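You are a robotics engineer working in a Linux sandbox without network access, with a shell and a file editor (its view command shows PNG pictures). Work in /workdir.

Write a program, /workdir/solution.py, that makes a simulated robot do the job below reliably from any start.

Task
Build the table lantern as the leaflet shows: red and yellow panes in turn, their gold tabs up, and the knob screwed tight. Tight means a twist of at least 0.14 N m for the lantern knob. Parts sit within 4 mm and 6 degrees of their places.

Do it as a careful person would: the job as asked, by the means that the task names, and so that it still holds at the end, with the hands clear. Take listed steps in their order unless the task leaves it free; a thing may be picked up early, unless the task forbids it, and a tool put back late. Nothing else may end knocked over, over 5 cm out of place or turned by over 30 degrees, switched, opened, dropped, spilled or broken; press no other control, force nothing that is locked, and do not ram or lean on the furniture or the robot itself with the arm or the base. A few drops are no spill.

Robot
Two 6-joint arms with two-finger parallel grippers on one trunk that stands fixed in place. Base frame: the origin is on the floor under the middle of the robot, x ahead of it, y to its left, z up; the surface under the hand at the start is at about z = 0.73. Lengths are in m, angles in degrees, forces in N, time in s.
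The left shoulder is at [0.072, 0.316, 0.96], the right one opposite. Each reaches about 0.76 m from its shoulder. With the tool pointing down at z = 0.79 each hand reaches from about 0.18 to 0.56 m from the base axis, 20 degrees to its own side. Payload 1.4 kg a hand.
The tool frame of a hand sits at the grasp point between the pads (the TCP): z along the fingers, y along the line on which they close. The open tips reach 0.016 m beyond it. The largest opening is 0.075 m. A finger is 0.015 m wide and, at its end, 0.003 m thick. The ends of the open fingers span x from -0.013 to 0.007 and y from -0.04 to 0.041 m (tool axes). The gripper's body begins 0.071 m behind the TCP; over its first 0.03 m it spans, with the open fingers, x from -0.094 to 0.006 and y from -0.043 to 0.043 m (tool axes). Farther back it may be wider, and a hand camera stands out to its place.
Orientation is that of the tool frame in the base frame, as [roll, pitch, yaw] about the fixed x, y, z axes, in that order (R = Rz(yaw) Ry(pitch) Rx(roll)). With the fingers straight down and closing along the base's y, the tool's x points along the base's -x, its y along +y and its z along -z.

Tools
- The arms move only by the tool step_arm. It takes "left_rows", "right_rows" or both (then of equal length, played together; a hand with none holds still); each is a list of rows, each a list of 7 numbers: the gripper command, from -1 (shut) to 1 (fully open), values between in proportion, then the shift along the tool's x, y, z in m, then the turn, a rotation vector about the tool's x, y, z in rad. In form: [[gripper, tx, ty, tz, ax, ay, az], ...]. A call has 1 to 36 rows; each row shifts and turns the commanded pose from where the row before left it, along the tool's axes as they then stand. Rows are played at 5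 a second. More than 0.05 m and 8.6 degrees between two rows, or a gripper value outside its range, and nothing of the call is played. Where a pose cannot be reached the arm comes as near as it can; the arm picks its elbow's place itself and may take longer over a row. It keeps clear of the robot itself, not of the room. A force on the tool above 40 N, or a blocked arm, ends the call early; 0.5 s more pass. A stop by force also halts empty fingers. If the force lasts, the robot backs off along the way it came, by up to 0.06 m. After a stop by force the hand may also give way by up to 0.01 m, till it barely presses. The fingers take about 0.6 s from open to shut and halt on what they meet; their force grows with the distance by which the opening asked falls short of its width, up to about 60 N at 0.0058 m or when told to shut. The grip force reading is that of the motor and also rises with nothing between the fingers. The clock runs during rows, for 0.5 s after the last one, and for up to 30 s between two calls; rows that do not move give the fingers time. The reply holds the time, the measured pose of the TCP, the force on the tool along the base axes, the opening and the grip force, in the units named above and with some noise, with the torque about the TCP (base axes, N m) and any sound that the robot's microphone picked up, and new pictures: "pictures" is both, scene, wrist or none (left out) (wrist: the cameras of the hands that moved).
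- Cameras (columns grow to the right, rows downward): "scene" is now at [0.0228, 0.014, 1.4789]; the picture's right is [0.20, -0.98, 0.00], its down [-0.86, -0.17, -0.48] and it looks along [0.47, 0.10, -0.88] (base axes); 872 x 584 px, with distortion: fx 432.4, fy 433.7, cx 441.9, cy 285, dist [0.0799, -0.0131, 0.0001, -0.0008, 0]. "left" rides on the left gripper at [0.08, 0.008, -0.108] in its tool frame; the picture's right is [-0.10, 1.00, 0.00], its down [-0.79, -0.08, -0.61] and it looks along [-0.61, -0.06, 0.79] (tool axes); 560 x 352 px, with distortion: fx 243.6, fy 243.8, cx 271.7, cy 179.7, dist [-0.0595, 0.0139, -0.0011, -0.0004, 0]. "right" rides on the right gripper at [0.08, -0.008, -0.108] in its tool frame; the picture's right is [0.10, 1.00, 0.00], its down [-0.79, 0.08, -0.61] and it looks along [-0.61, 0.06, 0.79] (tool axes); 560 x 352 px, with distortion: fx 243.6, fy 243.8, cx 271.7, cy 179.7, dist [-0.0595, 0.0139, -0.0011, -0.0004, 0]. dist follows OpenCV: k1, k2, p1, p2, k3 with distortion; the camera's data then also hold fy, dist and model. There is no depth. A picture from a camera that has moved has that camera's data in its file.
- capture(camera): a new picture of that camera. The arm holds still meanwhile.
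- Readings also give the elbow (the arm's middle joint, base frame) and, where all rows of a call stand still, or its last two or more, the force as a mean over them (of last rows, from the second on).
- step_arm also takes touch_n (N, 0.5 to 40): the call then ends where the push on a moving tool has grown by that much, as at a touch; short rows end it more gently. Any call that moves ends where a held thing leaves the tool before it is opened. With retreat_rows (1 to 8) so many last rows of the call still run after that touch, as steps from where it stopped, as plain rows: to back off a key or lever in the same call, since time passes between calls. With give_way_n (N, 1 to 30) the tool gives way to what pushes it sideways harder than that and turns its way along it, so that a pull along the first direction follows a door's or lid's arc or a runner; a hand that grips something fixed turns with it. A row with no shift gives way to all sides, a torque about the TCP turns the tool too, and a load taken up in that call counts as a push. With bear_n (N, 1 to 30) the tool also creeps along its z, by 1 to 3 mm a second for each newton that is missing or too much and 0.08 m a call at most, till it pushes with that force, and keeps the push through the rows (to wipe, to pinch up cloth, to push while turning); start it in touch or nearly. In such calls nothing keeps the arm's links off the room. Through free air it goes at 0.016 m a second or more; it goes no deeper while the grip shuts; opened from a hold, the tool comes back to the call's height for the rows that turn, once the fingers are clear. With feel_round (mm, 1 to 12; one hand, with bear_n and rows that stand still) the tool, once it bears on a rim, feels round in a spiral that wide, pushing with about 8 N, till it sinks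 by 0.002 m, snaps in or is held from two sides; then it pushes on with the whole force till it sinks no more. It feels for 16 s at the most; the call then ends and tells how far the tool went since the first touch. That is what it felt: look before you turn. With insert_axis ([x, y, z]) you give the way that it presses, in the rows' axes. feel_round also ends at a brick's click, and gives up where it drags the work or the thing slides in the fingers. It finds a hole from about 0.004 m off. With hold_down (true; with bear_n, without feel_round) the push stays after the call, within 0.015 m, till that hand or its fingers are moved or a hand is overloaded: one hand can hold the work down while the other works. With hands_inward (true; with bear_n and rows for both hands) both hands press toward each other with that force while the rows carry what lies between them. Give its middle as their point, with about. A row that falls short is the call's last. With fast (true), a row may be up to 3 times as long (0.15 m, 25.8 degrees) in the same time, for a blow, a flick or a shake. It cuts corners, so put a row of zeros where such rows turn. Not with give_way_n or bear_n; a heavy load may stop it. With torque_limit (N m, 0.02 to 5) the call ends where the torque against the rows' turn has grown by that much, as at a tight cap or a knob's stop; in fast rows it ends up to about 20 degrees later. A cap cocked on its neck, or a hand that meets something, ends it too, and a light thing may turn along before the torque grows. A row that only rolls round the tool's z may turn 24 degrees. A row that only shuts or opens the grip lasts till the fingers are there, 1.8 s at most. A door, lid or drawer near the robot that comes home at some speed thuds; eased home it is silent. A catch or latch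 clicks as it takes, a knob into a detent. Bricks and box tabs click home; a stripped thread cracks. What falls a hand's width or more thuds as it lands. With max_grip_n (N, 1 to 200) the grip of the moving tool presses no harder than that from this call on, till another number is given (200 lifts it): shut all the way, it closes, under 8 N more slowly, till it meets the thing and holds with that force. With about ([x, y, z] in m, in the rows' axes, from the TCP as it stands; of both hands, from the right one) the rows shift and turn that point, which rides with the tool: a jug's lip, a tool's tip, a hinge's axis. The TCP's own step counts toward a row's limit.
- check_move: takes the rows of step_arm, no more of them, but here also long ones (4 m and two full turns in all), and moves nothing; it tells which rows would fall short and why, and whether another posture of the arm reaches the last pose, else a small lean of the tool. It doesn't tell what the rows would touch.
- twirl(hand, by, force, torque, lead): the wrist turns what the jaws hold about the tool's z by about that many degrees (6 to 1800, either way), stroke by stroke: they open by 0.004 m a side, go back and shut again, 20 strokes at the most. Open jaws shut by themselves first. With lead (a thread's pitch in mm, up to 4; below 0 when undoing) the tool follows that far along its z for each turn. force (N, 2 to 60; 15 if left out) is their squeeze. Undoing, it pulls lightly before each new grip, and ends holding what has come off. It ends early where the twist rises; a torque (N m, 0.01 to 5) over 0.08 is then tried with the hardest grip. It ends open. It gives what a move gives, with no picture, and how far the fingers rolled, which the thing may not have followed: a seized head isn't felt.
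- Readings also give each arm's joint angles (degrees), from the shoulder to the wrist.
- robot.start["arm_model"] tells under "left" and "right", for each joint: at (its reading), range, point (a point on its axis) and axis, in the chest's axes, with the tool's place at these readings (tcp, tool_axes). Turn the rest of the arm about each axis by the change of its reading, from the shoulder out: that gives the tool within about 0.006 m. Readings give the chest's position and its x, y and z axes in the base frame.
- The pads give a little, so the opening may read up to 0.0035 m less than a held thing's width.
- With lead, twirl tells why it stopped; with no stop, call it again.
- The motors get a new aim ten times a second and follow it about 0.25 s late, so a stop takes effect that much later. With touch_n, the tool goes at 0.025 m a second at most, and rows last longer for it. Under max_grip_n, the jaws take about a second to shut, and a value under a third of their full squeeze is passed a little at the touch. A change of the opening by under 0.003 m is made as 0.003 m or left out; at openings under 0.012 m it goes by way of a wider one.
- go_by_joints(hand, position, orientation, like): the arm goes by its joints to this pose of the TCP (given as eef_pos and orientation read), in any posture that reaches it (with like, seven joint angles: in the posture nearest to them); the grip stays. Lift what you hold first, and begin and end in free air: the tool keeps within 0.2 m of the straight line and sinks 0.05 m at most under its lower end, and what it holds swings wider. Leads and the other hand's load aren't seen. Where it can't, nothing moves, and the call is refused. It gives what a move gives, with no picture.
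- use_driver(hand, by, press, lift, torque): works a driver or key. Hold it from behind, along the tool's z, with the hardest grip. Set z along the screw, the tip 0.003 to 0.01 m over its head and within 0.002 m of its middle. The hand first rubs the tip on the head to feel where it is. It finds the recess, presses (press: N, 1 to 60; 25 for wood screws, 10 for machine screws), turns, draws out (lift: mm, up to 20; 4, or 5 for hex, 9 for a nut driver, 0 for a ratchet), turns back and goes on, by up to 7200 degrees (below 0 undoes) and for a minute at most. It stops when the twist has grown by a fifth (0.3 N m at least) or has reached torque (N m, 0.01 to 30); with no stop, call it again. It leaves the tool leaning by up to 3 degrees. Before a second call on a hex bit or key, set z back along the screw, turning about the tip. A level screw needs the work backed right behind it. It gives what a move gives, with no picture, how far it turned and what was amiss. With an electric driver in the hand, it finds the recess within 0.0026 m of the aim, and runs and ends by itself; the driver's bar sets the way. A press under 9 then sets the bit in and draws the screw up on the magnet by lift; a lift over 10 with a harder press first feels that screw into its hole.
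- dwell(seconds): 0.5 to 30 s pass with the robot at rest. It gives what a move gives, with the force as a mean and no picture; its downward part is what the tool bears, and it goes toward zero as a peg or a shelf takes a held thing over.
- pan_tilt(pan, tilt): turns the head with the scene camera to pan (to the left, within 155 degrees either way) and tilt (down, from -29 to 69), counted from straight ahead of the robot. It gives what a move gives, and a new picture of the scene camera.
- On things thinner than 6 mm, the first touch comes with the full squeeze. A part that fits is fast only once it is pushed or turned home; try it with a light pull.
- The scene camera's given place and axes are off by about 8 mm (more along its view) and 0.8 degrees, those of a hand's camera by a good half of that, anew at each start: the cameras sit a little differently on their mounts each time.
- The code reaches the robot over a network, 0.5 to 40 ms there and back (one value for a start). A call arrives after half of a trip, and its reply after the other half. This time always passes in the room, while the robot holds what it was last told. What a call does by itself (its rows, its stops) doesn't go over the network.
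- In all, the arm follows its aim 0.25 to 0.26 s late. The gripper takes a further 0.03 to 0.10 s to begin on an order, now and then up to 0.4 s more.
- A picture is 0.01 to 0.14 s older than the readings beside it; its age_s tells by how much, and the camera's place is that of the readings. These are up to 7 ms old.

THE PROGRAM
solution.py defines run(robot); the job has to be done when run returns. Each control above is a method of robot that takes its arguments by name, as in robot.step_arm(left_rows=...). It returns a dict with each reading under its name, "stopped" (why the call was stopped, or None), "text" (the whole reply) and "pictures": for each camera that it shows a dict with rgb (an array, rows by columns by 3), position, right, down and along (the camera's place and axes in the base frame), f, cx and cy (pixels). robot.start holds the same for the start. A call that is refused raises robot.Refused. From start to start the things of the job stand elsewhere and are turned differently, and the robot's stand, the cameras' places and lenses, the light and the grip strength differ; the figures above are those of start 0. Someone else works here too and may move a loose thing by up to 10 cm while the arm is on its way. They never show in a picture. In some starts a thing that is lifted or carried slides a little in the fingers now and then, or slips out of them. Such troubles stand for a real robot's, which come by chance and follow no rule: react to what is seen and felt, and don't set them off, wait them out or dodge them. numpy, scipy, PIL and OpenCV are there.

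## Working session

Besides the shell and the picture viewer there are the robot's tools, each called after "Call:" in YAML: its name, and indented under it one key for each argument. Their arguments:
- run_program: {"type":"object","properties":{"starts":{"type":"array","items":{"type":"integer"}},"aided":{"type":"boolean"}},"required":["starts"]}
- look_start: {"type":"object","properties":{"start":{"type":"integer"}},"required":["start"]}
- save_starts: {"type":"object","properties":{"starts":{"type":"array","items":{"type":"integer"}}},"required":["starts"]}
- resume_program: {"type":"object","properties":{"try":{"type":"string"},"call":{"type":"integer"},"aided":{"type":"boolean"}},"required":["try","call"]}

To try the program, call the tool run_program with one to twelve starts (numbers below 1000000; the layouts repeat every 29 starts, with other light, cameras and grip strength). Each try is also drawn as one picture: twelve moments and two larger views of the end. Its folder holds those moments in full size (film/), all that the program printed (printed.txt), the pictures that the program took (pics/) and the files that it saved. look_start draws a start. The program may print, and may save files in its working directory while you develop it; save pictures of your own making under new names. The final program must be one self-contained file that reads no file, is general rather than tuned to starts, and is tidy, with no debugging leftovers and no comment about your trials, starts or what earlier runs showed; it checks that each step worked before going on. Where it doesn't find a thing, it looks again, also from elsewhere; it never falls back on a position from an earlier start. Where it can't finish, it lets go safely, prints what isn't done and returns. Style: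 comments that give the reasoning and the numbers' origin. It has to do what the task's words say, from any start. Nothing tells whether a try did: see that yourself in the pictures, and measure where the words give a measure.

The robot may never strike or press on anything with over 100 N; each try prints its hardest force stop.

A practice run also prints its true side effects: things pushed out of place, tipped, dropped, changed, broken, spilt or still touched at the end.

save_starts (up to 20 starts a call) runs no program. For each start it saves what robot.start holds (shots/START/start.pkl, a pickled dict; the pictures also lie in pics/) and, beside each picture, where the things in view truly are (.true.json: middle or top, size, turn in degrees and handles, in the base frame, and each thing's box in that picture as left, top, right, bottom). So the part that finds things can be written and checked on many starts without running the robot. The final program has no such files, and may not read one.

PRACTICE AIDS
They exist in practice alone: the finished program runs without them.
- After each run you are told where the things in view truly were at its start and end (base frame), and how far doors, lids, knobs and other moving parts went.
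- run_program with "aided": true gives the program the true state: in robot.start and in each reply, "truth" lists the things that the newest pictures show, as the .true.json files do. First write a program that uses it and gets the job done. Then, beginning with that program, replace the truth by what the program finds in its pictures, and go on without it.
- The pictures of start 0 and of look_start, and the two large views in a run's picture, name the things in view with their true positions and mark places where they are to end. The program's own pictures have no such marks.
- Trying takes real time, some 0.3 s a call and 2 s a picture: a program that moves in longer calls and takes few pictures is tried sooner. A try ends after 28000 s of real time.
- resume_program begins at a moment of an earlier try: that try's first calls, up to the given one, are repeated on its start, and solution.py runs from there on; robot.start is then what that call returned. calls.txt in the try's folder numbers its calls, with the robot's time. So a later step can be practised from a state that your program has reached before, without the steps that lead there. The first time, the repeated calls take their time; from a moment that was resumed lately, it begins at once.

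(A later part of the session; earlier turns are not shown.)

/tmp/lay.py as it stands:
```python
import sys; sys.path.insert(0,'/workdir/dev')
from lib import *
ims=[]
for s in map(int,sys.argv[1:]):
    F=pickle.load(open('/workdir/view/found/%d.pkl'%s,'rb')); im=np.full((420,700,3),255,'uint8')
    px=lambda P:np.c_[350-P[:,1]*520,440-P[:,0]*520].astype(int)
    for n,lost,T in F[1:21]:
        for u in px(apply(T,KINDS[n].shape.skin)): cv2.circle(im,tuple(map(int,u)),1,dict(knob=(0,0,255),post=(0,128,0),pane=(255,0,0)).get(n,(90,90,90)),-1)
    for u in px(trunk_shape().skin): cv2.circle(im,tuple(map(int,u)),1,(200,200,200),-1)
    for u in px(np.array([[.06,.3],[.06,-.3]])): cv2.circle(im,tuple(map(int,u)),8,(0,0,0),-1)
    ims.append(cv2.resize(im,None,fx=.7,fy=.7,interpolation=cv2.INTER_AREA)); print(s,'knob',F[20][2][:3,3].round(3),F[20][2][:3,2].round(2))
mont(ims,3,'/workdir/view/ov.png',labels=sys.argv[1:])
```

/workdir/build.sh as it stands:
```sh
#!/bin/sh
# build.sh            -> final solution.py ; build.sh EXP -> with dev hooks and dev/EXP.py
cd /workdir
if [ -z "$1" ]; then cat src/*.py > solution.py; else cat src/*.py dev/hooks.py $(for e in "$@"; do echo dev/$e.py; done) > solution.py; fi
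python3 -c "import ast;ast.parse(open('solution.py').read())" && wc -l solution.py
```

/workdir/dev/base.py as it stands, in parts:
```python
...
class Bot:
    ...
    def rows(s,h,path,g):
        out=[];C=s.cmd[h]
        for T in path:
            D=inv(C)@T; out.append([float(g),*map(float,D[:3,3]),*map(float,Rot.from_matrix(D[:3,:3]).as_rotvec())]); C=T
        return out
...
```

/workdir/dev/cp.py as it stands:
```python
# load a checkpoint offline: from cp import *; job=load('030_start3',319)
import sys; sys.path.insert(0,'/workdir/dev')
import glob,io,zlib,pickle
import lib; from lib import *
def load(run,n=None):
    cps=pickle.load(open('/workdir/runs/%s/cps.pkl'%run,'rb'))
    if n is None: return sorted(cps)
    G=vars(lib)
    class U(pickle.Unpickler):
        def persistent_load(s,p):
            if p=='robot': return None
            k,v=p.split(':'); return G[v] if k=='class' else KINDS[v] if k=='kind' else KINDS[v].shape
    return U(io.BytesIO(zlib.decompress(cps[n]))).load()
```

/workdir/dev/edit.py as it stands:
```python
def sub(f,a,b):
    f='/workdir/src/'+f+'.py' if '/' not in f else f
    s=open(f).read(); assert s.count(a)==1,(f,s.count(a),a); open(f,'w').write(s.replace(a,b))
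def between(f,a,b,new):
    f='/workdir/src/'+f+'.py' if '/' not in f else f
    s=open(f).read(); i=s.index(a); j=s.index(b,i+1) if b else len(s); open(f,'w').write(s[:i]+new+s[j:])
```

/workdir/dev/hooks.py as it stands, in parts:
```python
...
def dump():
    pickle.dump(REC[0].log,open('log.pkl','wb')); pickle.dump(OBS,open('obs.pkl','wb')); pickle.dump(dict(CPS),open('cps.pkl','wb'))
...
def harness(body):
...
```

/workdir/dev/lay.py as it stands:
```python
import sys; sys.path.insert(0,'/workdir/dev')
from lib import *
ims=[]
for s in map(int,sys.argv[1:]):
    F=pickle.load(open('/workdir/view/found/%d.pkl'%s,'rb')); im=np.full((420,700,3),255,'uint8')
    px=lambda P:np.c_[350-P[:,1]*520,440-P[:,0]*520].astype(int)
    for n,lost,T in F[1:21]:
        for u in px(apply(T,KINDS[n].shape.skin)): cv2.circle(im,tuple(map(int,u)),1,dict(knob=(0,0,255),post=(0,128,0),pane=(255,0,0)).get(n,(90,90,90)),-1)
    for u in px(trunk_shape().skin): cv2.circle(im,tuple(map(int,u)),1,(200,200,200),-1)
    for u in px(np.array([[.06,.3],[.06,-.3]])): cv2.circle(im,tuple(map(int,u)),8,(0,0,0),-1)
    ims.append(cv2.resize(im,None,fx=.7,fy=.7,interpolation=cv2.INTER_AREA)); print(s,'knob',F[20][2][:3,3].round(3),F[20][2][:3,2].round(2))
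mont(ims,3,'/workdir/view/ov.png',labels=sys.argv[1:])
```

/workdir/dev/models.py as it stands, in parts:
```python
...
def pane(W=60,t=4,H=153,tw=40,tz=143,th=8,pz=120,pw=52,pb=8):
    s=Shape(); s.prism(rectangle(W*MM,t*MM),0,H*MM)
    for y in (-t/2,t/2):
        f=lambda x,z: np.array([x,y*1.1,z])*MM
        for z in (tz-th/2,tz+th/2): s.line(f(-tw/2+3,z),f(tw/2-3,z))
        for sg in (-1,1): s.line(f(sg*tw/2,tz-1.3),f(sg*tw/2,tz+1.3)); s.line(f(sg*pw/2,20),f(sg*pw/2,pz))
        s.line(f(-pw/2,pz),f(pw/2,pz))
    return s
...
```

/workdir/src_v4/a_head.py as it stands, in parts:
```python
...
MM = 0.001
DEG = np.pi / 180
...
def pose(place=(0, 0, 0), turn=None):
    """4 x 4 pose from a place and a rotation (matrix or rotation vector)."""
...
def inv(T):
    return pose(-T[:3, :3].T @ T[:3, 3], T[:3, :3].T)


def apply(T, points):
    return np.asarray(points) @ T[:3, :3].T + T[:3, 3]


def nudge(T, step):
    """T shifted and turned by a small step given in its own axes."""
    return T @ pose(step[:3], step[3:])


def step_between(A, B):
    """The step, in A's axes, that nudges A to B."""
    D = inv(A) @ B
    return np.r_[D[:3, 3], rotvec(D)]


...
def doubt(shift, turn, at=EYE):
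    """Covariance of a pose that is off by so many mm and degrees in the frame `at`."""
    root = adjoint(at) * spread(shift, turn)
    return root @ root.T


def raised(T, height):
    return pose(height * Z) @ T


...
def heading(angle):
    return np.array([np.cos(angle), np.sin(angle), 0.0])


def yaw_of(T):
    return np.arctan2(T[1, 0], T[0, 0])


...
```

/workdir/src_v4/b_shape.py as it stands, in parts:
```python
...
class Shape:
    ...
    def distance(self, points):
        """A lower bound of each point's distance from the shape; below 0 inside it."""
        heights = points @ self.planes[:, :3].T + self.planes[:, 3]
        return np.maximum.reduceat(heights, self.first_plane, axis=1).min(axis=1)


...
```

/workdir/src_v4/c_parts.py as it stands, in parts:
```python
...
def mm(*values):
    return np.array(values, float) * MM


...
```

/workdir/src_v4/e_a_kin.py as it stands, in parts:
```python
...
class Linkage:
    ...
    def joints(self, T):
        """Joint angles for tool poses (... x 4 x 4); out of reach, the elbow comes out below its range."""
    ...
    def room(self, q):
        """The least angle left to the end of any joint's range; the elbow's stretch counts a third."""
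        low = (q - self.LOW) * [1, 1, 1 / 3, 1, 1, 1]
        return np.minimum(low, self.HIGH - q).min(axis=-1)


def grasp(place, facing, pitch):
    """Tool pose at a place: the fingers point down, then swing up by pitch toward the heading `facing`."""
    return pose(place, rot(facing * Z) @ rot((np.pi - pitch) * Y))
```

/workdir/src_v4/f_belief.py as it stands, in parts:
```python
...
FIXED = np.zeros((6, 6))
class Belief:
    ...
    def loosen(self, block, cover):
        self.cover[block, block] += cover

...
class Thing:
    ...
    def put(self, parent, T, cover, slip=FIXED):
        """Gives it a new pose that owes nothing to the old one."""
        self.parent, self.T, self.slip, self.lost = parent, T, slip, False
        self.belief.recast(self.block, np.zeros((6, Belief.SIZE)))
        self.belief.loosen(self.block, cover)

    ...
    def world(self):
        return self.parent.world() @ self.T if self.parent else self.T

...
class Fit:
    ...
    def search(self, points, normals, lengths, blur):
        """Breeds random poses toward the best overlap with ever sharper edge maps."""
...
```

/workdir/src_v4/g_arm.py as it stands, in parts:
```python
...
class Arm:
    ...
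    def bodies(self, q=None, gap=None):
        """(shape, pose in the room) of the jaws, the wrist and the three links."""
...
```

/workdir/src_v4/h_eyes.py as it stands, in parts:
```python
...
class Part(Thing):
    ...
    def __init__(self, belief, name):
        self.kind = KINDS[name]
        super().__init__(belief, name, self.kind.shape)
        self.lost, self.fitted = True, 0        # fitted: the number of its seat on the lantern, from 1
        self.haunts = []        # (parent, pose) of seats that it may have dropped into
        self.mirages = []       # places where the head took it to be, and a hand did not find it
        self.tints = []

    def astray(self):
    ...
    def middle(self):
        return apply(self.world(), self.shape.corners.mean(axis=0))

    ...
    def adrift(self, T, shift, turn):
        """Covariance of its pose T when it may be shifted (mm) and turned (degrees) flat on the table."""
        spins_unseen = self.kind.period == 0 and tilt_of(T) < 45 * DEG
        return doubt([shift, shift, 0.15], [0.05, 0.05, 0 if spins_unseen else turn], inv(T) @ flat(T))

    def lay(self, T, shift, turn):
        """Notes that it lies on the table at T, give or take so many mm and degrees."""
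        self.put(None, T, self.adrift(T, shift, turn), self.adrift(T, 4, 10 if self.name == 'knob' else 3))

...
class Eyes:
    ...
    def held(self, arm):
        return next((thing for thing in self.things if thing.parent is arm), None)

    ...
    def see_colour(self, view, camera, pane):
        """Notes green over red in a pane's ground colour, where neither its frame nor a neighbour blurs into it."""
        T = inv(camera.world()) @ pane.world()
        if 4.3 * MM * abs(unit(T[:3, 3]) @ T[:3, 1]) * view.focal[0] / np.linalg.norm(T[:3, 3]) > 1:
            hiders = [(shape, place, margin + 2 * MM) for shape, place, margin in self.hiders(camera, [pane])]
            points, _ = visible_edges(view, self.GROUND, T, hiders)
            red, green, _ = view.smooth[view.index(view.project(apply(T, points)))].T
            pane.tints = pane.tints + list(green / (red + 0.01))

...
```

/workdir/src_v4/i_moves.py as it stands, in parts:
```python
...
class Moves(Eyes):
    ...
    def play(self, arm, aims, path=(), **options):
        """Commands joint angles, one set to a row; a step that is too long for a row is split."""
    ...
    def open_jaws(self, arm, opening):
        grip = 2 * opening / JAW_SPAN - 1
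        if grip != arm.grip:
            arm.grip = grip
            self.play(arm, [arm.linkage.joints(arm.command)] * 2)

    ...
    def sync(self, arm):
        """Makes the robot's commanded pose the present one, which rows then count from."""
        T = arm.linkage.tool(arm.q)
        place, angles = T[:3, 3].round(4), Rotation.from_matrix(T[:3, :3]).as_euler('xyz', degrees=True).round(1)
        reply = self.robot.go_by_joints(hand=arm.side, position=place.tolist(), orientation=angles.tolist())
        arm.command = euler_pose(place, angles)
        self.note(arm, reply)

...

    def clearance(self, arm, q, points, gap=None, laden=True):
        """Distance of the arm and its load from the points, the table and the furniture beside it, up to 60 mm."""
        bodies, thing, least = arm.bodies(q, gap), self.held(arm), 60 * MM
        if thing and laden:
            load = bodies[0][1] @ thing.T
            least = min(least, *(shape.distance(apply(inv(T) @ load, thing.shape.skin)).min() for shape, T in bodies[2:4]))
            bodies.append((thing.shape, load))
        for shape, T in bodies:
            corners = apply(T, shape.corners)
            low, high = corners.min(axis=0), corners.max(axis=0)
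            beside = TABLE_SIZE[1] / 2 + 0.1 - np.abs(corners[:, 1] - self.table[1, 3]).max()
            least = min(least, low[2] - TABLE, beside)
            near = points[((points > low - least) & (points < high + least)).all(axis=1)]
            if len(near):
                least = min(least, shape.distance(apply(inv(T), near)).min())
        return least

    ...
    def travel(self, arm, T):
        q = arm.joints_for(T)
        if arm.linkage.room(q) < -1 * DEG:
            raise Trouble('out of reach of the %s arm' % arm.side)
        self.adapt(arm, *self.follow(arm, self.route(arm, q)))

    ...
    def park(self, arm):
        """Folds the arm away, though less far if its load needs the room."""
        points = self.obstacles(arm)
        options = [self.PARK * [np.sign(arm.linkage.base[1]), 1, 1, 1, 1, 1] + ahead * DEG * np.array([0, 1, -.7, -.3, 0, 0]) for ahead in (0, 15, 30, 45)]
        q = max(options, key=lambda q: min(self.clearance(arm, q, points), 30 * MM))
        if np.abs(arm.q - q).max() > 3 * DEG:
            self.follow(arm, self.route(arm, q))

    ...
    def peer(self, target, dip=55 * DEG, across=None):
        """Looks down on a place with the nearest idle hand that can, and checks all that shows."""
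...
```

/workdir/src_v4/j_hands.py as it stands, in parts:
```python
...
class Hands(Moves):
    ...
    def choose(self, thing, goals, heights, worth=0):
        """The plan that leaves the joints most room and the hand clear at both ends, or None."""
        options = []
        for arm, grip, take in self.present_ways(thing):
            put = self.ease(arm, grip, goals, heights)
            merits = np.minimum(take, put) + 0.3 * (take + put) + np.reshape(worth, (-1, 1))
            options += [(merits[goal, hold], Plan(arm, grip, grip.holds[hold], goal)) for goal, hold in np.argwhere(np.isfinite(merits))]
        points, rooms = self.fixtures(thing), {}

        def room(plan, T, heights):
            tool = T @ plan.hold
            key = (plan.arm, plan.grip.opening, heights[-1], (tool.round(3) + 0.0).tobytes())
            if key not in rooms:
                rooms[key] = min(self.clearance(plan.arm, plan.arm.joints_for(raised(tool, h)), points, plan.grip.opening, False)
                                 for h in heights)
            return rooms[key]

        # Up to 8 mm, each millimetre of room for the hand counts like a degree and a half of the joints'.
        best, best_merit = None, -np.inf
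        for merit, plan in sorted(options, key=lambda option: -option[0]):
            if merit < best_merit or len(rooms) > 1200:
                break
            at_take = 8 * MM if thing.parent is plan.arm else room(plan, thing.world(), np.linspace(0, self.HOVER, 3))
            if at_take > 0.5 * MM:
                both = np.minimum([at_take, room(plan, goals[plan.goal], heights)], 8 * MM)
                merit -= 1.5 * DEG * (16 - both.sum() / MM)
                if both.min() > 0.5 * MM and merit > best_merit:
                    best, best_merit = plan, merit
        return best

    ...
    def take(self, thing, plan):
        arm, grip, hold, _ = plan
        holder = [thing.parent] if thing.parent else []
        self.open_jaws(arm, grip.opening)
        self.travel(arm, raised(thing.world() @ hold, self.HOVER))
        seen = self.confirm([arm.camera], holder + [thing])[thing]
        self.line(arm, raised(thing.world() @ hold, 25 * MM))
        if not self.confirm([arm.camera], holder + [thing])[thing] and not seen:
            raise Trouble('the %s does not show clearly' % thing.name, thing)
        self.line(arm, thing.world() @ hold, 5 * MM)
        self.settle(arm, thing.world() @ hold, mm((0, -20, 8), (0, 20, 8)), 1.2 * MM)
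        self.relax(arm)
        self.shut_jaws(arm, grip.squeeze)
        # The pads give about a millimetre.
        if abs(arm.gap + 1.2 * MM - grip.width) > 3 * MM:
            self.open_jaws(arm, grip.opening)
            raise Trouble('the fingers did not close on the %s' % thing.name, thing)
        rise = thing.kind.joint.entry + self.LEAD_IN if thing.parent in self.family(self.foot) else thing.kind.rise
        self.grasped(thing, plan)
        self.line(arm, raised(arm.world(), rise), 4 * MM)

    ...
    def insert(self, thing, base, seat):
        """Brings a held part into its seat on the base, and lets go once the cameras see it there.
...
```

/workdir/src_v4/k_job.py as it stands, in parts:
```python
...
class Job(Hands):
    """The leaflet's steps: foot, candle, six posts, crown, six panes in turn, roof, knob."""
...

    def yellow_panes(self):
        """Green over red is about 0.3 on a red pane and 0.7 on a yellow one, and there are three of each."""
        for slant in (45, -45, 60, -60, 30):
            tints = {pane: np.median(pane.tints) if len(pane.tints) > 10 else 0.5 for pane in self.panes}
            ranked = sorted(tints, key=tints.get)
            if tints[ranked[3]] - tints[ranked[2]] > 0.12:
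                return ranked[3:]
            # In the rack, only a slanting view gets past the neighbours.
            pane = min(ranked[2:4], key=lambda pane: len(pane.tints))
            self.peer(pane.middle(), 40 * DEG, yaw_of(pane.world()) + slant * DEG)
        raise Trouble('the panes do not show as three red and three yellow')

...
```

View /workdir/view/ov.png

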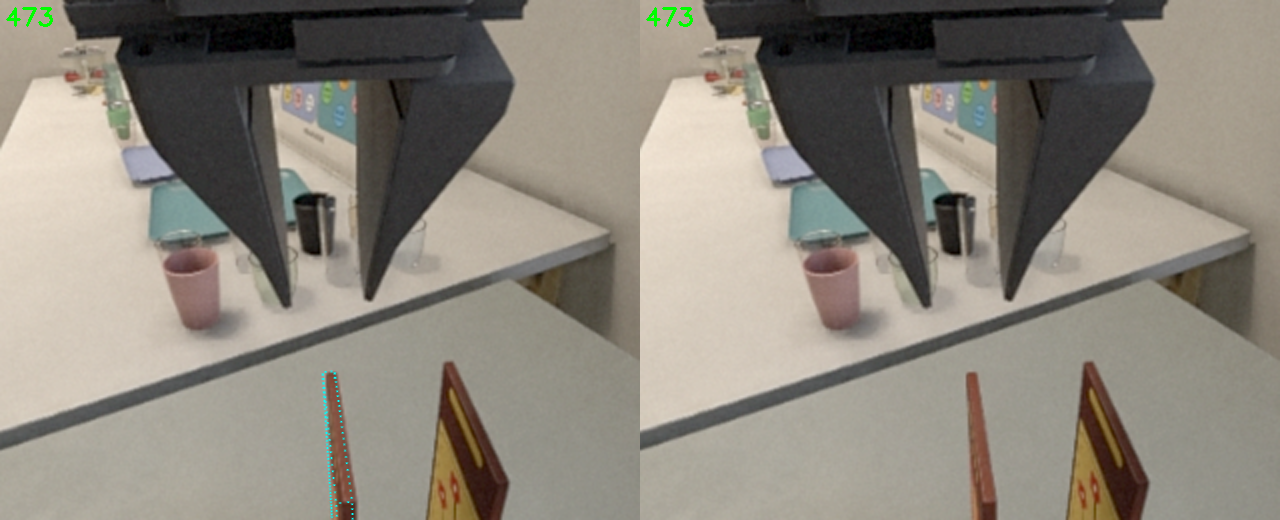

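```bash
cd /workdir; export OMP_NUM_THREADS=1 OPENBLAS_NUM_THREADS=1; cat > dev/probe.py <<'E'
def body(robot):
    job=Job(robot); out=[]
    for arm in job.arms: job.sync(arm)
    for arm in job.arms: job.park(arm)
    arm=job.left; L=arm.linkage; rng=np.random.default_rng(1)
    job.open_jaws(arm,50*MM)
    def probe(tag,poses):
        T=arm.command; rows=[]
        for P in poses:
            s=step_between(T,P).round(4); rows.append([float(arm.grip),*s.tolist()]); T=nudge(T,s)
        try: r=robot._r.check_move(left_rows=rows)['text']
        except Exception as e: r='REFUSED '+str(e)
        out.append((tag,poses,r))
    via=grasp([.36,.3,1.02],0,30*DEG)
    n=0
    while n<70:
        sw,off,pitch,z=rng.uniform(-40,25)*DEG,rng.uniform(-60,60)*DEG,rng.uniform(15,65)*DEG,rng.uniform(.88,1.06)
        poses=np.array([grasp([*(L.base+d*heading(sw))[:2],z],sw+off,pitch) for d in 0.34-0.006*np.arange(35)])
        ok=L.room(L.joints(poses))>1*DEG
        k=35 if ok.all() else ok.argmin()
        if k>15: probe('own',[via]+list(poses[:k])); n+=1
    n=0
    while n<90:
        y,f,pitch,z=rng.uniform(0,.42),rng.uniform(-150,150)*DEG,rng.uniform(0,45)*DEG,rng.choice([.745,.82])
        poses=np.array([grasp([x,y,z],f,pitch) for x in 0.33-0.005*np.arange(34)])
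        ok=L.room(L.joints(poses))>1*DEG
        k=34 if ok.all() else ok.argmin()
        if k>20: probe('platform',[via,raised(poses[0],.1)]+list(poses[:k])); n+=1
    pickle.dump(out,open('probe.pkl','wb')); print(out[0][2][:700])
run=harness(body)
E
./build.sh probe
```

```text
2324 solution.py
```

Call:
run_program:
  starts: [7]
  aided: true

```text
start 7: the program ran to its end; ended at 14 s after 165 calls; force stops 0; side effects: none; picture: runs/031_start7/film.png
truly, at the start (base frame, m): lantern foot middle [0.42, 0.028, 0.75], turned -10.0 degrees; battery candle middle [0.555, -0.167, 0.777], turned -110.0 degrees; lantern post middle [0.251, 0.27, 0.82], turned -172.0 degrees; lantern post middle [0.306, 0.275, 0.82], turned -175.0 degrees; lantern post middle [0.361, 0.28, 0.82], turned -175.0 degrees; lantern post middle [0.256, 0.216, 0.82], turned -175.0 degrees; lantern post middle [0.311, 0.221, 0.82], turned -175.0 degrees; lantern post middle [0.366, 0.226, 0.82], turned -175.0 degrees; fish pane middle [0.263, 0.369, 0.82], turned -65.0 degrees; blossom pane middle [0.305, 0.389, 0.82], turned -65.0 degrees; fish pane middle [0.396, 0.432, 0.82], turned -65.0 degrees; blossom pane middle [0.353, 0.412, 0.82], turned -65.0 degrees; fish pane middle [0.441, 0.453, 0.82], turned -65.0 degrees; blossom pane middle [0.486, 0.474, 0.82], turned -65.0 degrees; crown frame middle [0.304, -0.252, 0.736], turned -84.0 degrees; lantern roof middle [0.643, -0.341, 0.779], turned 171.0 degrees
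truly, at the end (base frame, m): lantern foot middle [0.42, 0.028, 0.75], turned -10.0 degrees; battery candle middle [0.555, -0.167, 0.777], turned -110.0 degrees; lantern post middle [0.251, 0.27, 0.82], turned -172.0 degrees; lantern post middle [0.306, 0.275, 0.82], turned -175.0 degrees; lantern post middle [0.361, 0.28, 0.82], turned -175.0 degrees; lantern post middle [0.256, 0.216, 0.82], turned -175.0 degrees; lantern post middle [0.311, 0.221, 0.82], turned -175.0 degrees; lantern post middle [0.366, 0.226, 0.82], turned -175.0 degrees; fish pane middle [0.263, 0.369, 0.82], turned -65.0 degrees; blossom pane middle [0.305, 0.389, 0.82], turned -65.0 degrees; fish pane middle [0.396, 0.432, 0.82], turned -65.0 degrees; blossom pane middle [0.353, 0.412, 0.82], turned -65.0 degrees; fish pane middle [0.441, 0.453, 0.82], turned -65.0 degrees; blossom pane middle [0.486, 0.474, 0.82], turned -65.0 degrees; crown frame middle [0.304, -0.252, 0.736], turned -84.0 degrees; lantern roof middle [0.643, -0.341, 0.779], turned 171.0 degrees
every row is in reach
```

```bash
cd /workdir; export OMP_NUM_THREADS=1 OPENBLAS_NUM_THREADS=1; cat > dev/probe_eval.py <<'E'
import sys,re; sys.path.insert(0,'dev')
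from cp import *
j=load('030_start7',319); arm=j.left; arm.errors*=0; arm.base.T=pose(arm.linkage.base)
out=pickle.load(open('runs/031_start7/probe.pkl','rb'))
def meas(T):
    q=arm.linkage.joints(T); B=arm.bodies(q,0.05)
    own=[B[2][0].distance(apply(inv(B[2][1])@P,s.skin)).min() for s,P in B[:2]]
    tr=[j.TRUNK.distance(apply(P,s.skin)).min() for s,P in B[:2]]
    return (q/DEG).round(),(np.array(own)/MM).round(),(np.array(tr)/MM).round()
print([o[2] for o in out if 'every' not in o[2]][0])
for tag in('own','platform'):
    ok=[];bad=[]
    for t,poses,txt in out:
        if t!=tag: continue
        m=re.search(r'rows? (\d+)',txt); k0=1+(tag=='platform')
        if 'every row' in txt: ok.append(meas(poses[-1]))
        else:
            k=int(m[1])-1
            if k>=k0: bad.append((*meas(poses[min(k+k0-1+1-k0,len(poses)-1)]),k,re.sub(r'[\d.]+','#',txt)[:110]))
    print(tag,len(ok),len(bad))
    i=1 if tag=='own' else 2
    for b in sorted(bad,key=lambda b:-b[i].min())[:28]: print('  bad',*b[:4], 'body' if 'body' in b[4] else b[4])
    for b in sorted(ok,key=lambda b:b[i].min())[:5]: print('  ok',*b)
E
python3 dev/probe_eval.py
```

```text
left hand would fall short: row 22, 23, 24, 25, 26, 27, 28, 29, 30, 31, 32, 33, 34, 35, 36 (row 22: the arm would meet the robot's body; short by 0.006 m and 0.0 degrees; no clear posture reaches the last pose from here; it does with the tool turned by [-15.0, 8.0, -25.0] degrees about the base axes)
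own 45 25
  bad [-29. -26. 161.  17. -58. -58.] [35. 51.] [ 39. -10.] 20 left hand would fall short: row #, #, #, #, #, #, #, #, #, #, #, #, #, #, # (row #: the arm would meet the rob
  bad [ -5. -50. 163.  26. -22. -23.] [30.  4.] [40. 16.] 25 body
  bad [-36. -43. 151.  54. -17. -42.] [-0.  0.] [11. 71.] 35 body
  bad [ 25. -52. 164.  25.  11.  12.] [40. -4.] [42. 16.] 25 body
  bad [-35. -28. 144.  38.   1.   1.] [96. -4.] [39. 78.] 23 left hand would fall short: row #, #, #, #, #, #, #, #, #, #, #, #, # (row #: the arm would meet the robot's b
  bad [-60. -55. 159.  52. -45. -58.] [-6. -6.] [28. 22.] 32 body
  bad [-39. -38. 156.  25.  -3.  -4.] [61. -7.] [32. 38.] 22 left hand would fall short: row #, #, #, #, #, #, #, #, #, #, #, #, #, # (row #: the arm would meet the robot'
  bad [-16. -30. 141.  48.   1.   3.] [77. -8.] [ 55. 103.] 27 body
  bad [-10. -57. 156.  26.  16.  11.] [50. -9.] [80. 56.] 21 left hand would fall short: row #, #, #, #, #, #, #, #, #, #, #, #, #, #, # (row #: the arm would meet the rob
  bad [  5. -47. 150.  44. -28. -36.] [29. -9.] [48. 67.] 27 body
  bad [-38. -37. 148.  44. -15. -30.] [38. -9.] [38. 71.] 28 body
  bad [-38. -78. 167.  27.   2.   1.] [ 48. -10.] [47. 14.] 24 body
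  bad [ -6. -50. 151.  46. -33. -40.] [ 20. -10.] [51. 62.] 28 body
  bad [  2. -55. 146.  37. -21. -15.] [ 80. -11.] [108.  99.] 22 left hand would fall short: row #, #, #, #, #, #, #, #, #, #, #, #, #, # (row #: the arm would meet the robot'
  bad [-11. -50. 153.  53.  18.  36.] [ -2. -11.] [10. 64.] 35 body
  bad [ 12. -60. 148.  34.  15.  10.] [ 75. -12.] [113.  90.] 22 left hand would fall short: row #, #, #, #, #, #, #, #, #, #, #, #, #, # (row #: the arm would meet the robot'
  bad [ 19. -27. 143.  44.  -6. -15.] [ 75. -12.] [45. 85.] 26 body
  bad [ -8. -50. 148.  35.  12.  11.] [ 73. -13.] [85. 85.] 22 left hand would fall short: row #, #, #, #, #, #, #, #, #, #, #, #, #, # (row #: the arm would meet the robot'
  bad [ 14. -64. 161.  57.  62.  61.] [  2. -13.] [43.  6.] 31 body
  bad [-29. -36. 142.  49.   6.  13.] [ 62. -17.] [ 39. 102.] 28 body
  bad [ 12. -63. 159.  47.  36.  38.] [  0. -18.] [34. 32.] 31 body
  bad [ 26. -51. 155.  39.  21.  25.] [ 22. -19.] [54. 52.] 27 body
  bad [ 12. -57. 146.  40.  23.  17.] [ 67. -20.] [103.  96.] 24 body
  bad [ 11. -54. 139.  64.  13.  20.] [ 28. -21.] [ 83. 126.] 35 body
  bad [ -9. -35. 143.  52.   6.  17.] [ 45. -23.] [ 38. 102.] 31 body
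  ok [ 12. -42. 138.  64.   8.  21.] [ 30. -15.] [ 61. 132.]
  ok [ 54. -55. 156.  68.  53.  76.] [-12. -13.] [32. 29.]
  ok [-17. -43. 139.  64. -10. -25.] [ 28. -13.] [ 61. 130.]
  ok [-43. -45. 153.  58. -34. -66.] [-12.   3.] [14. 46.]
  ok [ 65. -26. 150.  75.  54. 113.] [-9. 20.] [25. 12.]
platform 1 89
  bad [-11.  -3. 147.  34.  -0. -11.] [ 85. -10.] [45. 41.] 24 body
  bad [ 10. -12. 154.  29.   2.   9.] [ 60. -10.] [33. 26.] 24 body
  bad [ -4. -23. 161.  24.   4.  13.] [44. -2.] [12.  9.] 24 body
  bad [ 24. -15. 155.  36.  14.  73.] [29. 44.] [-4. 18.] 27 body
  bad [-48.  33. 128.  12.  43.  80.] [212. 190.] [-5. 39.] 25 body
  bad [-59.  35. 117.  27.   4.  70.] [239. 201.] [-5. 27.] 17 left hand would fall short: row #, #, #, #, #, #, #, #, #, #, #, #, #, #, #, #, #, #, # (row #: the arm would 
  bad [ -9.  13. 162.   2.  37.  86.] [74. 69.] [-5. 13.] 25 body
  bad [-63.  17. 123.  30.   8.  37.] [199. 136.] [-6. 34.] 27 body
  bad [-64.  21. 116.  37.   8.  58.] [207. 177.] [-6. 48.] 25 body
  bad [-21. -12. 153.  39.  24.  91.] [41. 58.] [-6. 43.] 27 body
  bad [-31.  20. 145.  16.  29.  94.] [132. 127.] [-6. 34.] 22 left hand would fall short: row #, #, #, #, #, #, #, #, #, #, #, #, #, # (row #: the arm would meet the robot'
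  bad [ 15. -11. 154.  37.   0.  36.] [27.  6.] [-6. 43.] 32 body
  bad [-20.  16. 151.  17.  23. 101.] [ 97. 103.] [-6. 32.] 21 left hand would fall short: row #, #, #, #, #, #, #, #, #, #, #, #, #, #, # (row #: the arm would meet the rob
  bad [-25. -11. 153.  33.   1.  13.] [ 49. -18.] [-6. 34.] 29 body
  bad [ 16.  13. 156.  13. -21. -95.] [84. 86.] [-6. 26.] 22 left hand would fall short: row #, #, #, #, #, #, #, #, #, #, #, #, #, # (row #: the arm would meet the robot'
  bad [-55.   9. 132.  39.  -9. -93.] [150. 150.] [-7. 28.] 29 body
  bad [ -5. -18. 157.  39.  16.  83.] [23. 35.] [-7. 14.] 27 body
  bad [-15.  -3. 152.  39.  43. 101.] [48. 67.] [-7. 31.] 29 body
  bad [ -48.    3.  139.   41.   -9. -112.] [100. 130.] [-7. 26.] 27 body
  bad [-54.  -3. 146.  31. -10. -57.] [87. 60.] [-7. 23.] 33 body
  bad [-61.  16. 124.  28.  -1.  -5.] [215. 117.] [-7. 23.] 27 body
  bad [-43.  -2. 145.  35.  16.  80.] [ 95. 104.] [-7. 46.] 26 body
  bad [ 44. -13. 154.  31.  10.  50.] [39. 24.] [-7. 20.] 32 body
  bad [-23. -21. 159.  33. -18. -63.] [28. 28.] [-7.  7.] 27 body
  bad [  -2.   -7.  155.   43.  -41. -106.] [24. 43.] [-7. 30.] 28 body
  bad [ 12. -16. 156.  34.  -6. -50.] [25. 23.] [-7. 29.] 27 body
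  bad [-60.  16. 124.  36.  -3. -44.] [177. 121.] [-7. 35.] 32 body
  bad [-63.  34. 119.  21.   2.  23.] [242. 166.] [-8.  7.] 26 body
  ok [  -7.  -12.  154.   47.  -16. -117.] [10. 42.] [-5. 46.]
```

```bash
cd /workdir/dev; export OMP_NUM_THREADS=1 OPENBLAS_NUM_THREADS=1; cat edit.py; cat sim.py
```

```text
def sub(f,a,b):
    f='/workdir/src/'+f+'.py' if '/' not in f else f
    s=open(f).read(); assert s.count(a)==1,(f,s.count(a),a); open(f,'w').write(s.replace(a,b))
def between(f,a,b,new):
    f='/workdir/src/'+f+'.py' if '/' not in f else f
    s=open(f).read(); i=s.index(a); j=s.index(b,i+1) if b else len(s); open(f,'w').write(s[:i]+new+s[j:])
# kinematic dry run of the job's planning with perfect eyes
import sys; sys.path.insert(0,'/workdir/dev')
from lib import *
import traceback
V=int(os.environ.get('V',0))
if os.environ.get('HOOKS'):
    os.makedirs('/tmp/hk',exist_ok=True); os.chdir('/tmp/hk'); exec(open('/workdir/dev/hooks.py').read()); checkpoint=lambda job:0
class Bot:
    class Refused(Exception): pass
    def __init__(s,start):
        s.start=start; s.T={k:read_pose(start,k) for k in('left','right')}; s.gap={k:0.075 for k in s.T}; s.t=0; s.n=0; s.pics=0; s.twist=0.1; s.worst=(1,'')
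    def reply(s):
        r={'stopped':None,'text':''}; s.n+=1
        for k,T in s.T.items():
            r[k+'_eef_pos']=T[:3,3]; r[k+'_orientation']=Rotation.from_matrix(T[:3,:3]).as_euler('xyz',degrees=True); r[k+'_finger_gap']=s.gap[k]; r[k+'_wrist_torque']=[0,0,s.twist]; r[k+'_contact_force']=[0,0,0]
        return r
    def go_by_joints(s,**k): return s.reply()
    def step_arm(s,**kw):
        for k in s.T:
            for row in kw.get(k+'_rows',[]):
                assert np.linalg.norm(row[1:4])<=0.05 and np.linalg.norm(row[4:])<=8.6*DEG
                s.T[k]=nudge(s.T[k],np.array(row[1:])); s.t+=0.2
                if row[0]>-1: s.gap[k]=(row[0]+1)/2*0.075
                elif 'max_grip_n' in kw: s.gap[k]=s.width-0.0012
        s.t+=0.5
        return s.reply()
Arm.sag=lambda s,q:np.zeros(6)
class Sim(Job):
    def __init__(c,s):
        b=Bot(shot(s))
        if os.environ.get('HOOKS'): REC[0]=Rec(b); REC[0].log.append(('',{},b.reply()))
        super().__init__(b); c.s=s; c.notes=[]; c.strokes=0
        for a in c.arms: a.lead*=0; a.errors*=0
    def reveal(c):
        F=pickle.load(open('/workdir/view/found/%d.pkl'%c.s,'rb')); c.table=F[0][2]
        for t,(n,lost,T) in zip(c.things,F[1:]):
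            if lost: T=pose([0.19,0.06,TABLE],90*DEG*Z)@lying(14,18)
            if t.parent is None: t.lay(T,1,1)
        for p,y in zip(c.panes,(0,1,1,0,0,1)): p.tints=[y]*30
    def find_table(c): c.reveal()
    def adapt(c,*a): pass
    def see_fingers(c,*a): pass
    def picture(c,cam): c.robot.pics+=1
    def survey(c,*a): return []
    def find(c,*a): return True
    def locate(c,v,t): return True
    def take(c,t,plan):
        c.robot.width=plan.grip.width; T=t.world()@plan.hold
        c.say('take',t.name,plan.arm.side,'w%.0f'%(plan.grip.width/MM),'tilt %.0f'%(180-tilt_of(T)/DEG),'room %.0f'%(plan.arm.linkage.room(plan.arm.joints_for(T))/DEG),'clear %.1f'%(c.clearance(plan.arm,plan.arm.joints_for(T),c.fixtures(t),plan.grip.opening)/MM))
        super().take(t,plan)
    def say(c,*a):
        if V: print('   %4.0fs cpu %3.0f'%(c.robot.t,time.process_time()-c.t0),*a,flush=True)
    def insert(c,t,base,seat):
        a=t.parent; q=a.joints_for(raised(base.world()@seat,t.kind.joint.rest)@inv(t.T)); room=min(a.linkage.room(a.joints_for(raised(base.world()@seat,h)@inv(t.T))) for h in c.heights(t))
        cl=c.clearance(a,q,c.fixtures(),a.holding.opening,False)/MM
        c.say('  insert room %.0f clear %.1f'%(room/DEG,cl))
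        c.notes.append('%s%s%.0f/%.0f'%(t.name[:2],a.side[0].upper(),180-tilt_of(a.world(q))/DEG,room/DEG)+('!%.1f'%cl if cl<2 else ''))
        super().insert(t,base,seat)
    def put_down(c,t,goal):
        c.notes.append('[%s->%s]'%(t.name,(goal[:2,3]/MM).round().astype(int))); c.say('  put down',goal[:3,3]); super().put_down(t,goal)
    def watch(c,arm,*a,**k):
        q=arm.q; r=super().watch(arm,*a,**k)
        if not r: c.notes.append('(blind)')
        if not r or np.abs(arm.q-q).max()>0.01: c.say('  watch',arm.side,r,(arm.q/DEG).round(),'d %.2f'%np.linalg.norm(arm.camera.world()[:3,3]-a[0]))
        return r
    def convenience(c,feet):
        r=super().convenience(feet)
        if len(feet)==1: c.notes.append('foot%s conv %.1f'%((feet[0,:2,3]/MM).round().astype(int),r[0]/DEG))
        else: c.notes.append('best %.1f of %d'%(r.max()/DEG,len(r)))
        return r
    def shut_jaws(c,arm,sq):
        if c.knob.fitted:
            c.robot.width=0.028; c.strokes+=1
            if c.strokes==1: c.notes.append('screw%s %.0f'%(arm.side[0].upper(),c.stroke(arm,c.knob.world()[None,:3,3])[1][0]/DEG))
            if c.strokes>1: c.robot.twist=0.5
        super().shut_jaws(arm,sq)
if __name__=='__main__':
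  for s in map(int,sys.argv[1:]):
    c=Sim(s); c.t0=time.process_time()
    try: c.build(); c.finish()
    except Trouble as e: c.notes.append('GAVE UP %s %s'%(e,c.undone()))
    print(s,'sim %.0f cpu %.0f calls %d pics %d'%(c.robot.t,time.process_time()-c.t0,c.robot.n,c.robot.pics),' '.join(c.notes),flush=True)
```

```bash
cd /workdir/dev; export OMP_NUM_THREADS=1 OPENBLAS_NUM_THREADS=1; python3 - <<'E'
from edit import *
between('i_moves',"    def clearance(self","        for shape, T in bodies:\n",'''    def clearance(self, arm, q, points, gap=None, laden=True):
        """Distance of the arm and its load from the points, the table and the furniture beside it, up to 60 mm."""
        bodies, thing, least = arm.bodies(q, gap), self.held(arm), 60 * MM
        if q[2] > 120 * DEG:
            # Folded so far, the hand nears its own upper arm. That distance is exact, and the robot stops at 5 mm.
            upper, at = bodies[2]
            own = min(upper.distance(apply(inv(at) @ T, shape.skin[::3])).min() for shape, T in bodies[:2]) - 8 * MM
            least = least if own > 0 else own
        if thing and laden:
            load = bodies[0][1] @ thing.T
            least = min(least, *(shape.distance(apply(inv(T) @ load, thing.shape.skin)).min() for shape, T in bodies[2:4]))
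            bodies.append((thing.shape, load))
''')
sub('h_eyes',"np.linalg.norm(T[:3, 3]) > 1:","np.linalg.norm(T[:3, 3]) > 0.6:")
between('k_job',"    def yellow_panes","            # In the rack, only",'''    def yellow_panes(self):
        """Green over red is about 0.25 on a red pane and 0.75 on a yellow one, and there are three of each."""
        for slant in (45, -45, 0, 60, -60, 20):
            votes = {pane: np.clip((np.array(pane.tints) - 0.52) / 0.1, -1, 1).sum() / (len(pane.tints) + 10) for pane in self.panes}
            ranked = sorted(votes, key=votes.get)
            if votes[ranked[3]] - votes[ranked[2]] > 0.5:
                return ranked[3:]
''')
sub('k_job',"            self.peer(pane.middle(), 40 * DEG, yaw_of(pane.world()) + slant * DEG)","            self.peer(pane.middle(), (55 - abs(slant) / 3) * DEG, yaw_of(pane.world()) + slant * DEG)")
sub('h_eyes',"        self.tints = []\n","        self.tries = []         # (arm, hold) with which it was to be taken\n        self.tints = []\n")
sub('j_hands',"""            merits = np.minimum(take, put) + 0.3 * (take + put) + np.reshape(worth, (-1, 1))
""","""            merits = np.minimum(take, put) + 0.3 * (take + put) + np.reshape(worth, (-1, 1))
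            # What has been tried in vain counts for less each time.
            for hold in [hold for tried, hold in thing.tries if tried is arm]:
                merits -= 8 * DEG * np.exp(-((grip.holds - hold)[:, :3, :3] ** 2).sum(axis=(1, 2)) / (20 * DEG) ** 2)
""")
sub('j_hands',"""        self.open_jaws(arm, grip.opening)
        self.travel(arm, raised(thing.world() @ hold, self.HOVER))
""","""        thing.tries = thing.tries + [(arm, hold)]
        self.open_jaws(arm, grip.opening)
        self.travel(arm, raised(thing.world() @ hold, self.HOVER))
        # Many like pictures from afar share their errors, and leave the filter surer than it should be.
        self.belief.loosen(thing.block, 0.3 * thing.play())
""")
E
grep -n "def seat" -A6 ../src/h_eyes.py
```

```text
64:    def seat(self, parent, T):
65-        """Notes that it sits in a seat of the parent. A part that hangs on a rim shows as a slip."""
66-        shift, turn = ([1, .5, .3], [1.3, .3, .5]) if parent.name == 'rack' else self.kind.joint.play
67-        self.put(parent, T, doubt(shift, turn), doubt([2, 2, 5], [2.5, 2.5, 2 * (self.kind.period > 0)]))
68-
69-
70-class Eyes:
```

```bash
cd /workdir/dev; export OMP_NUM_THREADS=1 OPENBLAS_NUM_THREADS=1; python3 - <<'E'
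from edit import *
sub('j_hands',"0.3 * thing.play())","0.5 * thing.play)")
sub('h_eyes',"""        self.put(parent, T, doubt(shift, turn), doubt([2, 2, 5]""","""        self.play = doubt(shift, turn)
        self.put(parent, T, self.play, doubt([2, 2, 5]""")
sub('h_eyes',"""        self.put(None, T, self.adrift(T, shift, turn), self""","""        self.play = self.adrift(T, 1, 1)
        self.put(None, T, self.adrift(T, shift, turn), self""")
sub('h_eyes',"        self.haunts = []        #","        self.play = FIXED       # how loosely it lies or sits\n        self.haunts = []        #")
E
(V=1 timeout 500 python3 sim.py 9 > /tmp/sim/9.txt 2>&1 &  V=1 timeout 500 python3 sim.py 13 > /tmp/sim/13.txt 2>&1; wait); grep -A100 'take crown' /tmp/sim/9.txt | grep -v watch;  grep -A100 'take crown' /tmp/sim/13.txt | grep -v watch; python3 lay.py 9 13 6 17
```

```text
    293s cpu  17 take crown right w22 tilt 20 room 37 clear 1.9
    314s cpu  18   insert room 28 clear 25.8
    330s cpu  18 take pane left w5 tilt 25 room 21 clear 27.8
    346s cpu  19   insert room 14 clear 4.1
    370s cpu  19 take pane left w60 tilt 25 room 25 clear 34.0
    389s cpu  21   insert room 18 clear 2.8
    416s cpu  24 take pane left w60 tilt 50 room 32 clear 36.1
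    433s cpu  25   insert room 16 clear 3.0
    455s cpu  25 take pane left w60 tilt 40 room 22 clear 26.7
    474s cpu  27   insert room 14 clear 2.8
    496s cpu  28 take pane left w60 tilt 50 room 21 clear 36.1
    517s cpu  31   insert room 8 clear 2.6
Trouble: no hand can handle the pane where it is
Trouble: no hand can handle the pane where it is
Trouble: no hand can handle the pane where it is
Trouble: no hand can handle the pane where it is
Trouble: no hand can handle the pane where it is
9 sim 551 cpu 33 calls 270 pics 216 foot[397   1] conv 2.0 best 5.6 of 189 [foot->[373  -3]] caL30/32 poL25/19 poL25/20 poL25/27 poL25/28 poL25/34 poL25/35 crR20/28 paL25/14 paL25/18 paL50/16 paL40/14 paL50/8 GAVE UP a step failed five times ['fit 1 x pane', 'fit 1 x roof', 'fit 1 x knob', 'screw the knob tight']
    299s cpu  19 take crown right w22 tilt 20 room 39 clear 1.9
    322s cpu  20   insert room 26 clear 26.6
    339s cpu  20 take pane left w5 tilt 50 room 25 clear 24.5
    359s cpu  22   insert room 14 clear 3.0
    379s cpu  23 take pane left w5 tilt 35 room 27 clear 26.3
    399s cpu  24   insert room 17 clear 3.0
    428s cpu  25 take pane left w5 tilt 35 room 22 clear 26.3
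    448s cpu  27   insert room 17 clear 3.0
    468s cpu  28 take pane left w60 tilt 25 room 22 clear 34.0
    489s cpu  31   insert room 15 clear 2.5
    519s cpu  33 take pane left w60 tilt 45 room 21 clear 23.3
    539s cpu  33   insert room 11 clear 3.7
Trouble: no hand can handle the pane where it is
Trouble: no hand can handle the pane where it is
Trouble: no hand can handle the pane where it is
Trouble: no hand can handle the pane where it is
Trouble: no hand can handle the pane where it is
13 sim 573 cpu 36 calls 275 pics 216 foot[474 -60] conv -10.0 best 10.2 of 343 [foot->[416 -27]] caR30/31 poL30/15 poL30/15 poL25/22 poL25/22 poL25/30 poL25/30 crR20/26 paL50/14 paL35/17 paL35/17 paL25/15 paL45/11 GAVE UP a step failed five times ['fit 1 x pane', 'fit 1 x roof', 'fit 1 x knob', 'screw the knob tight']
9 knob [ 0.337 -0.438  0.744] [ 0.36  0.93 -0.  ]
13 knob [ 0.335 -0.477  0.744] [1.   0.04 0.  ]
6 knob [0. 0. 0.] [0. 0. 1.]
17 knob [ 0.209 -0.369  0.744] [-0.15  0.99 -0.  ]
```

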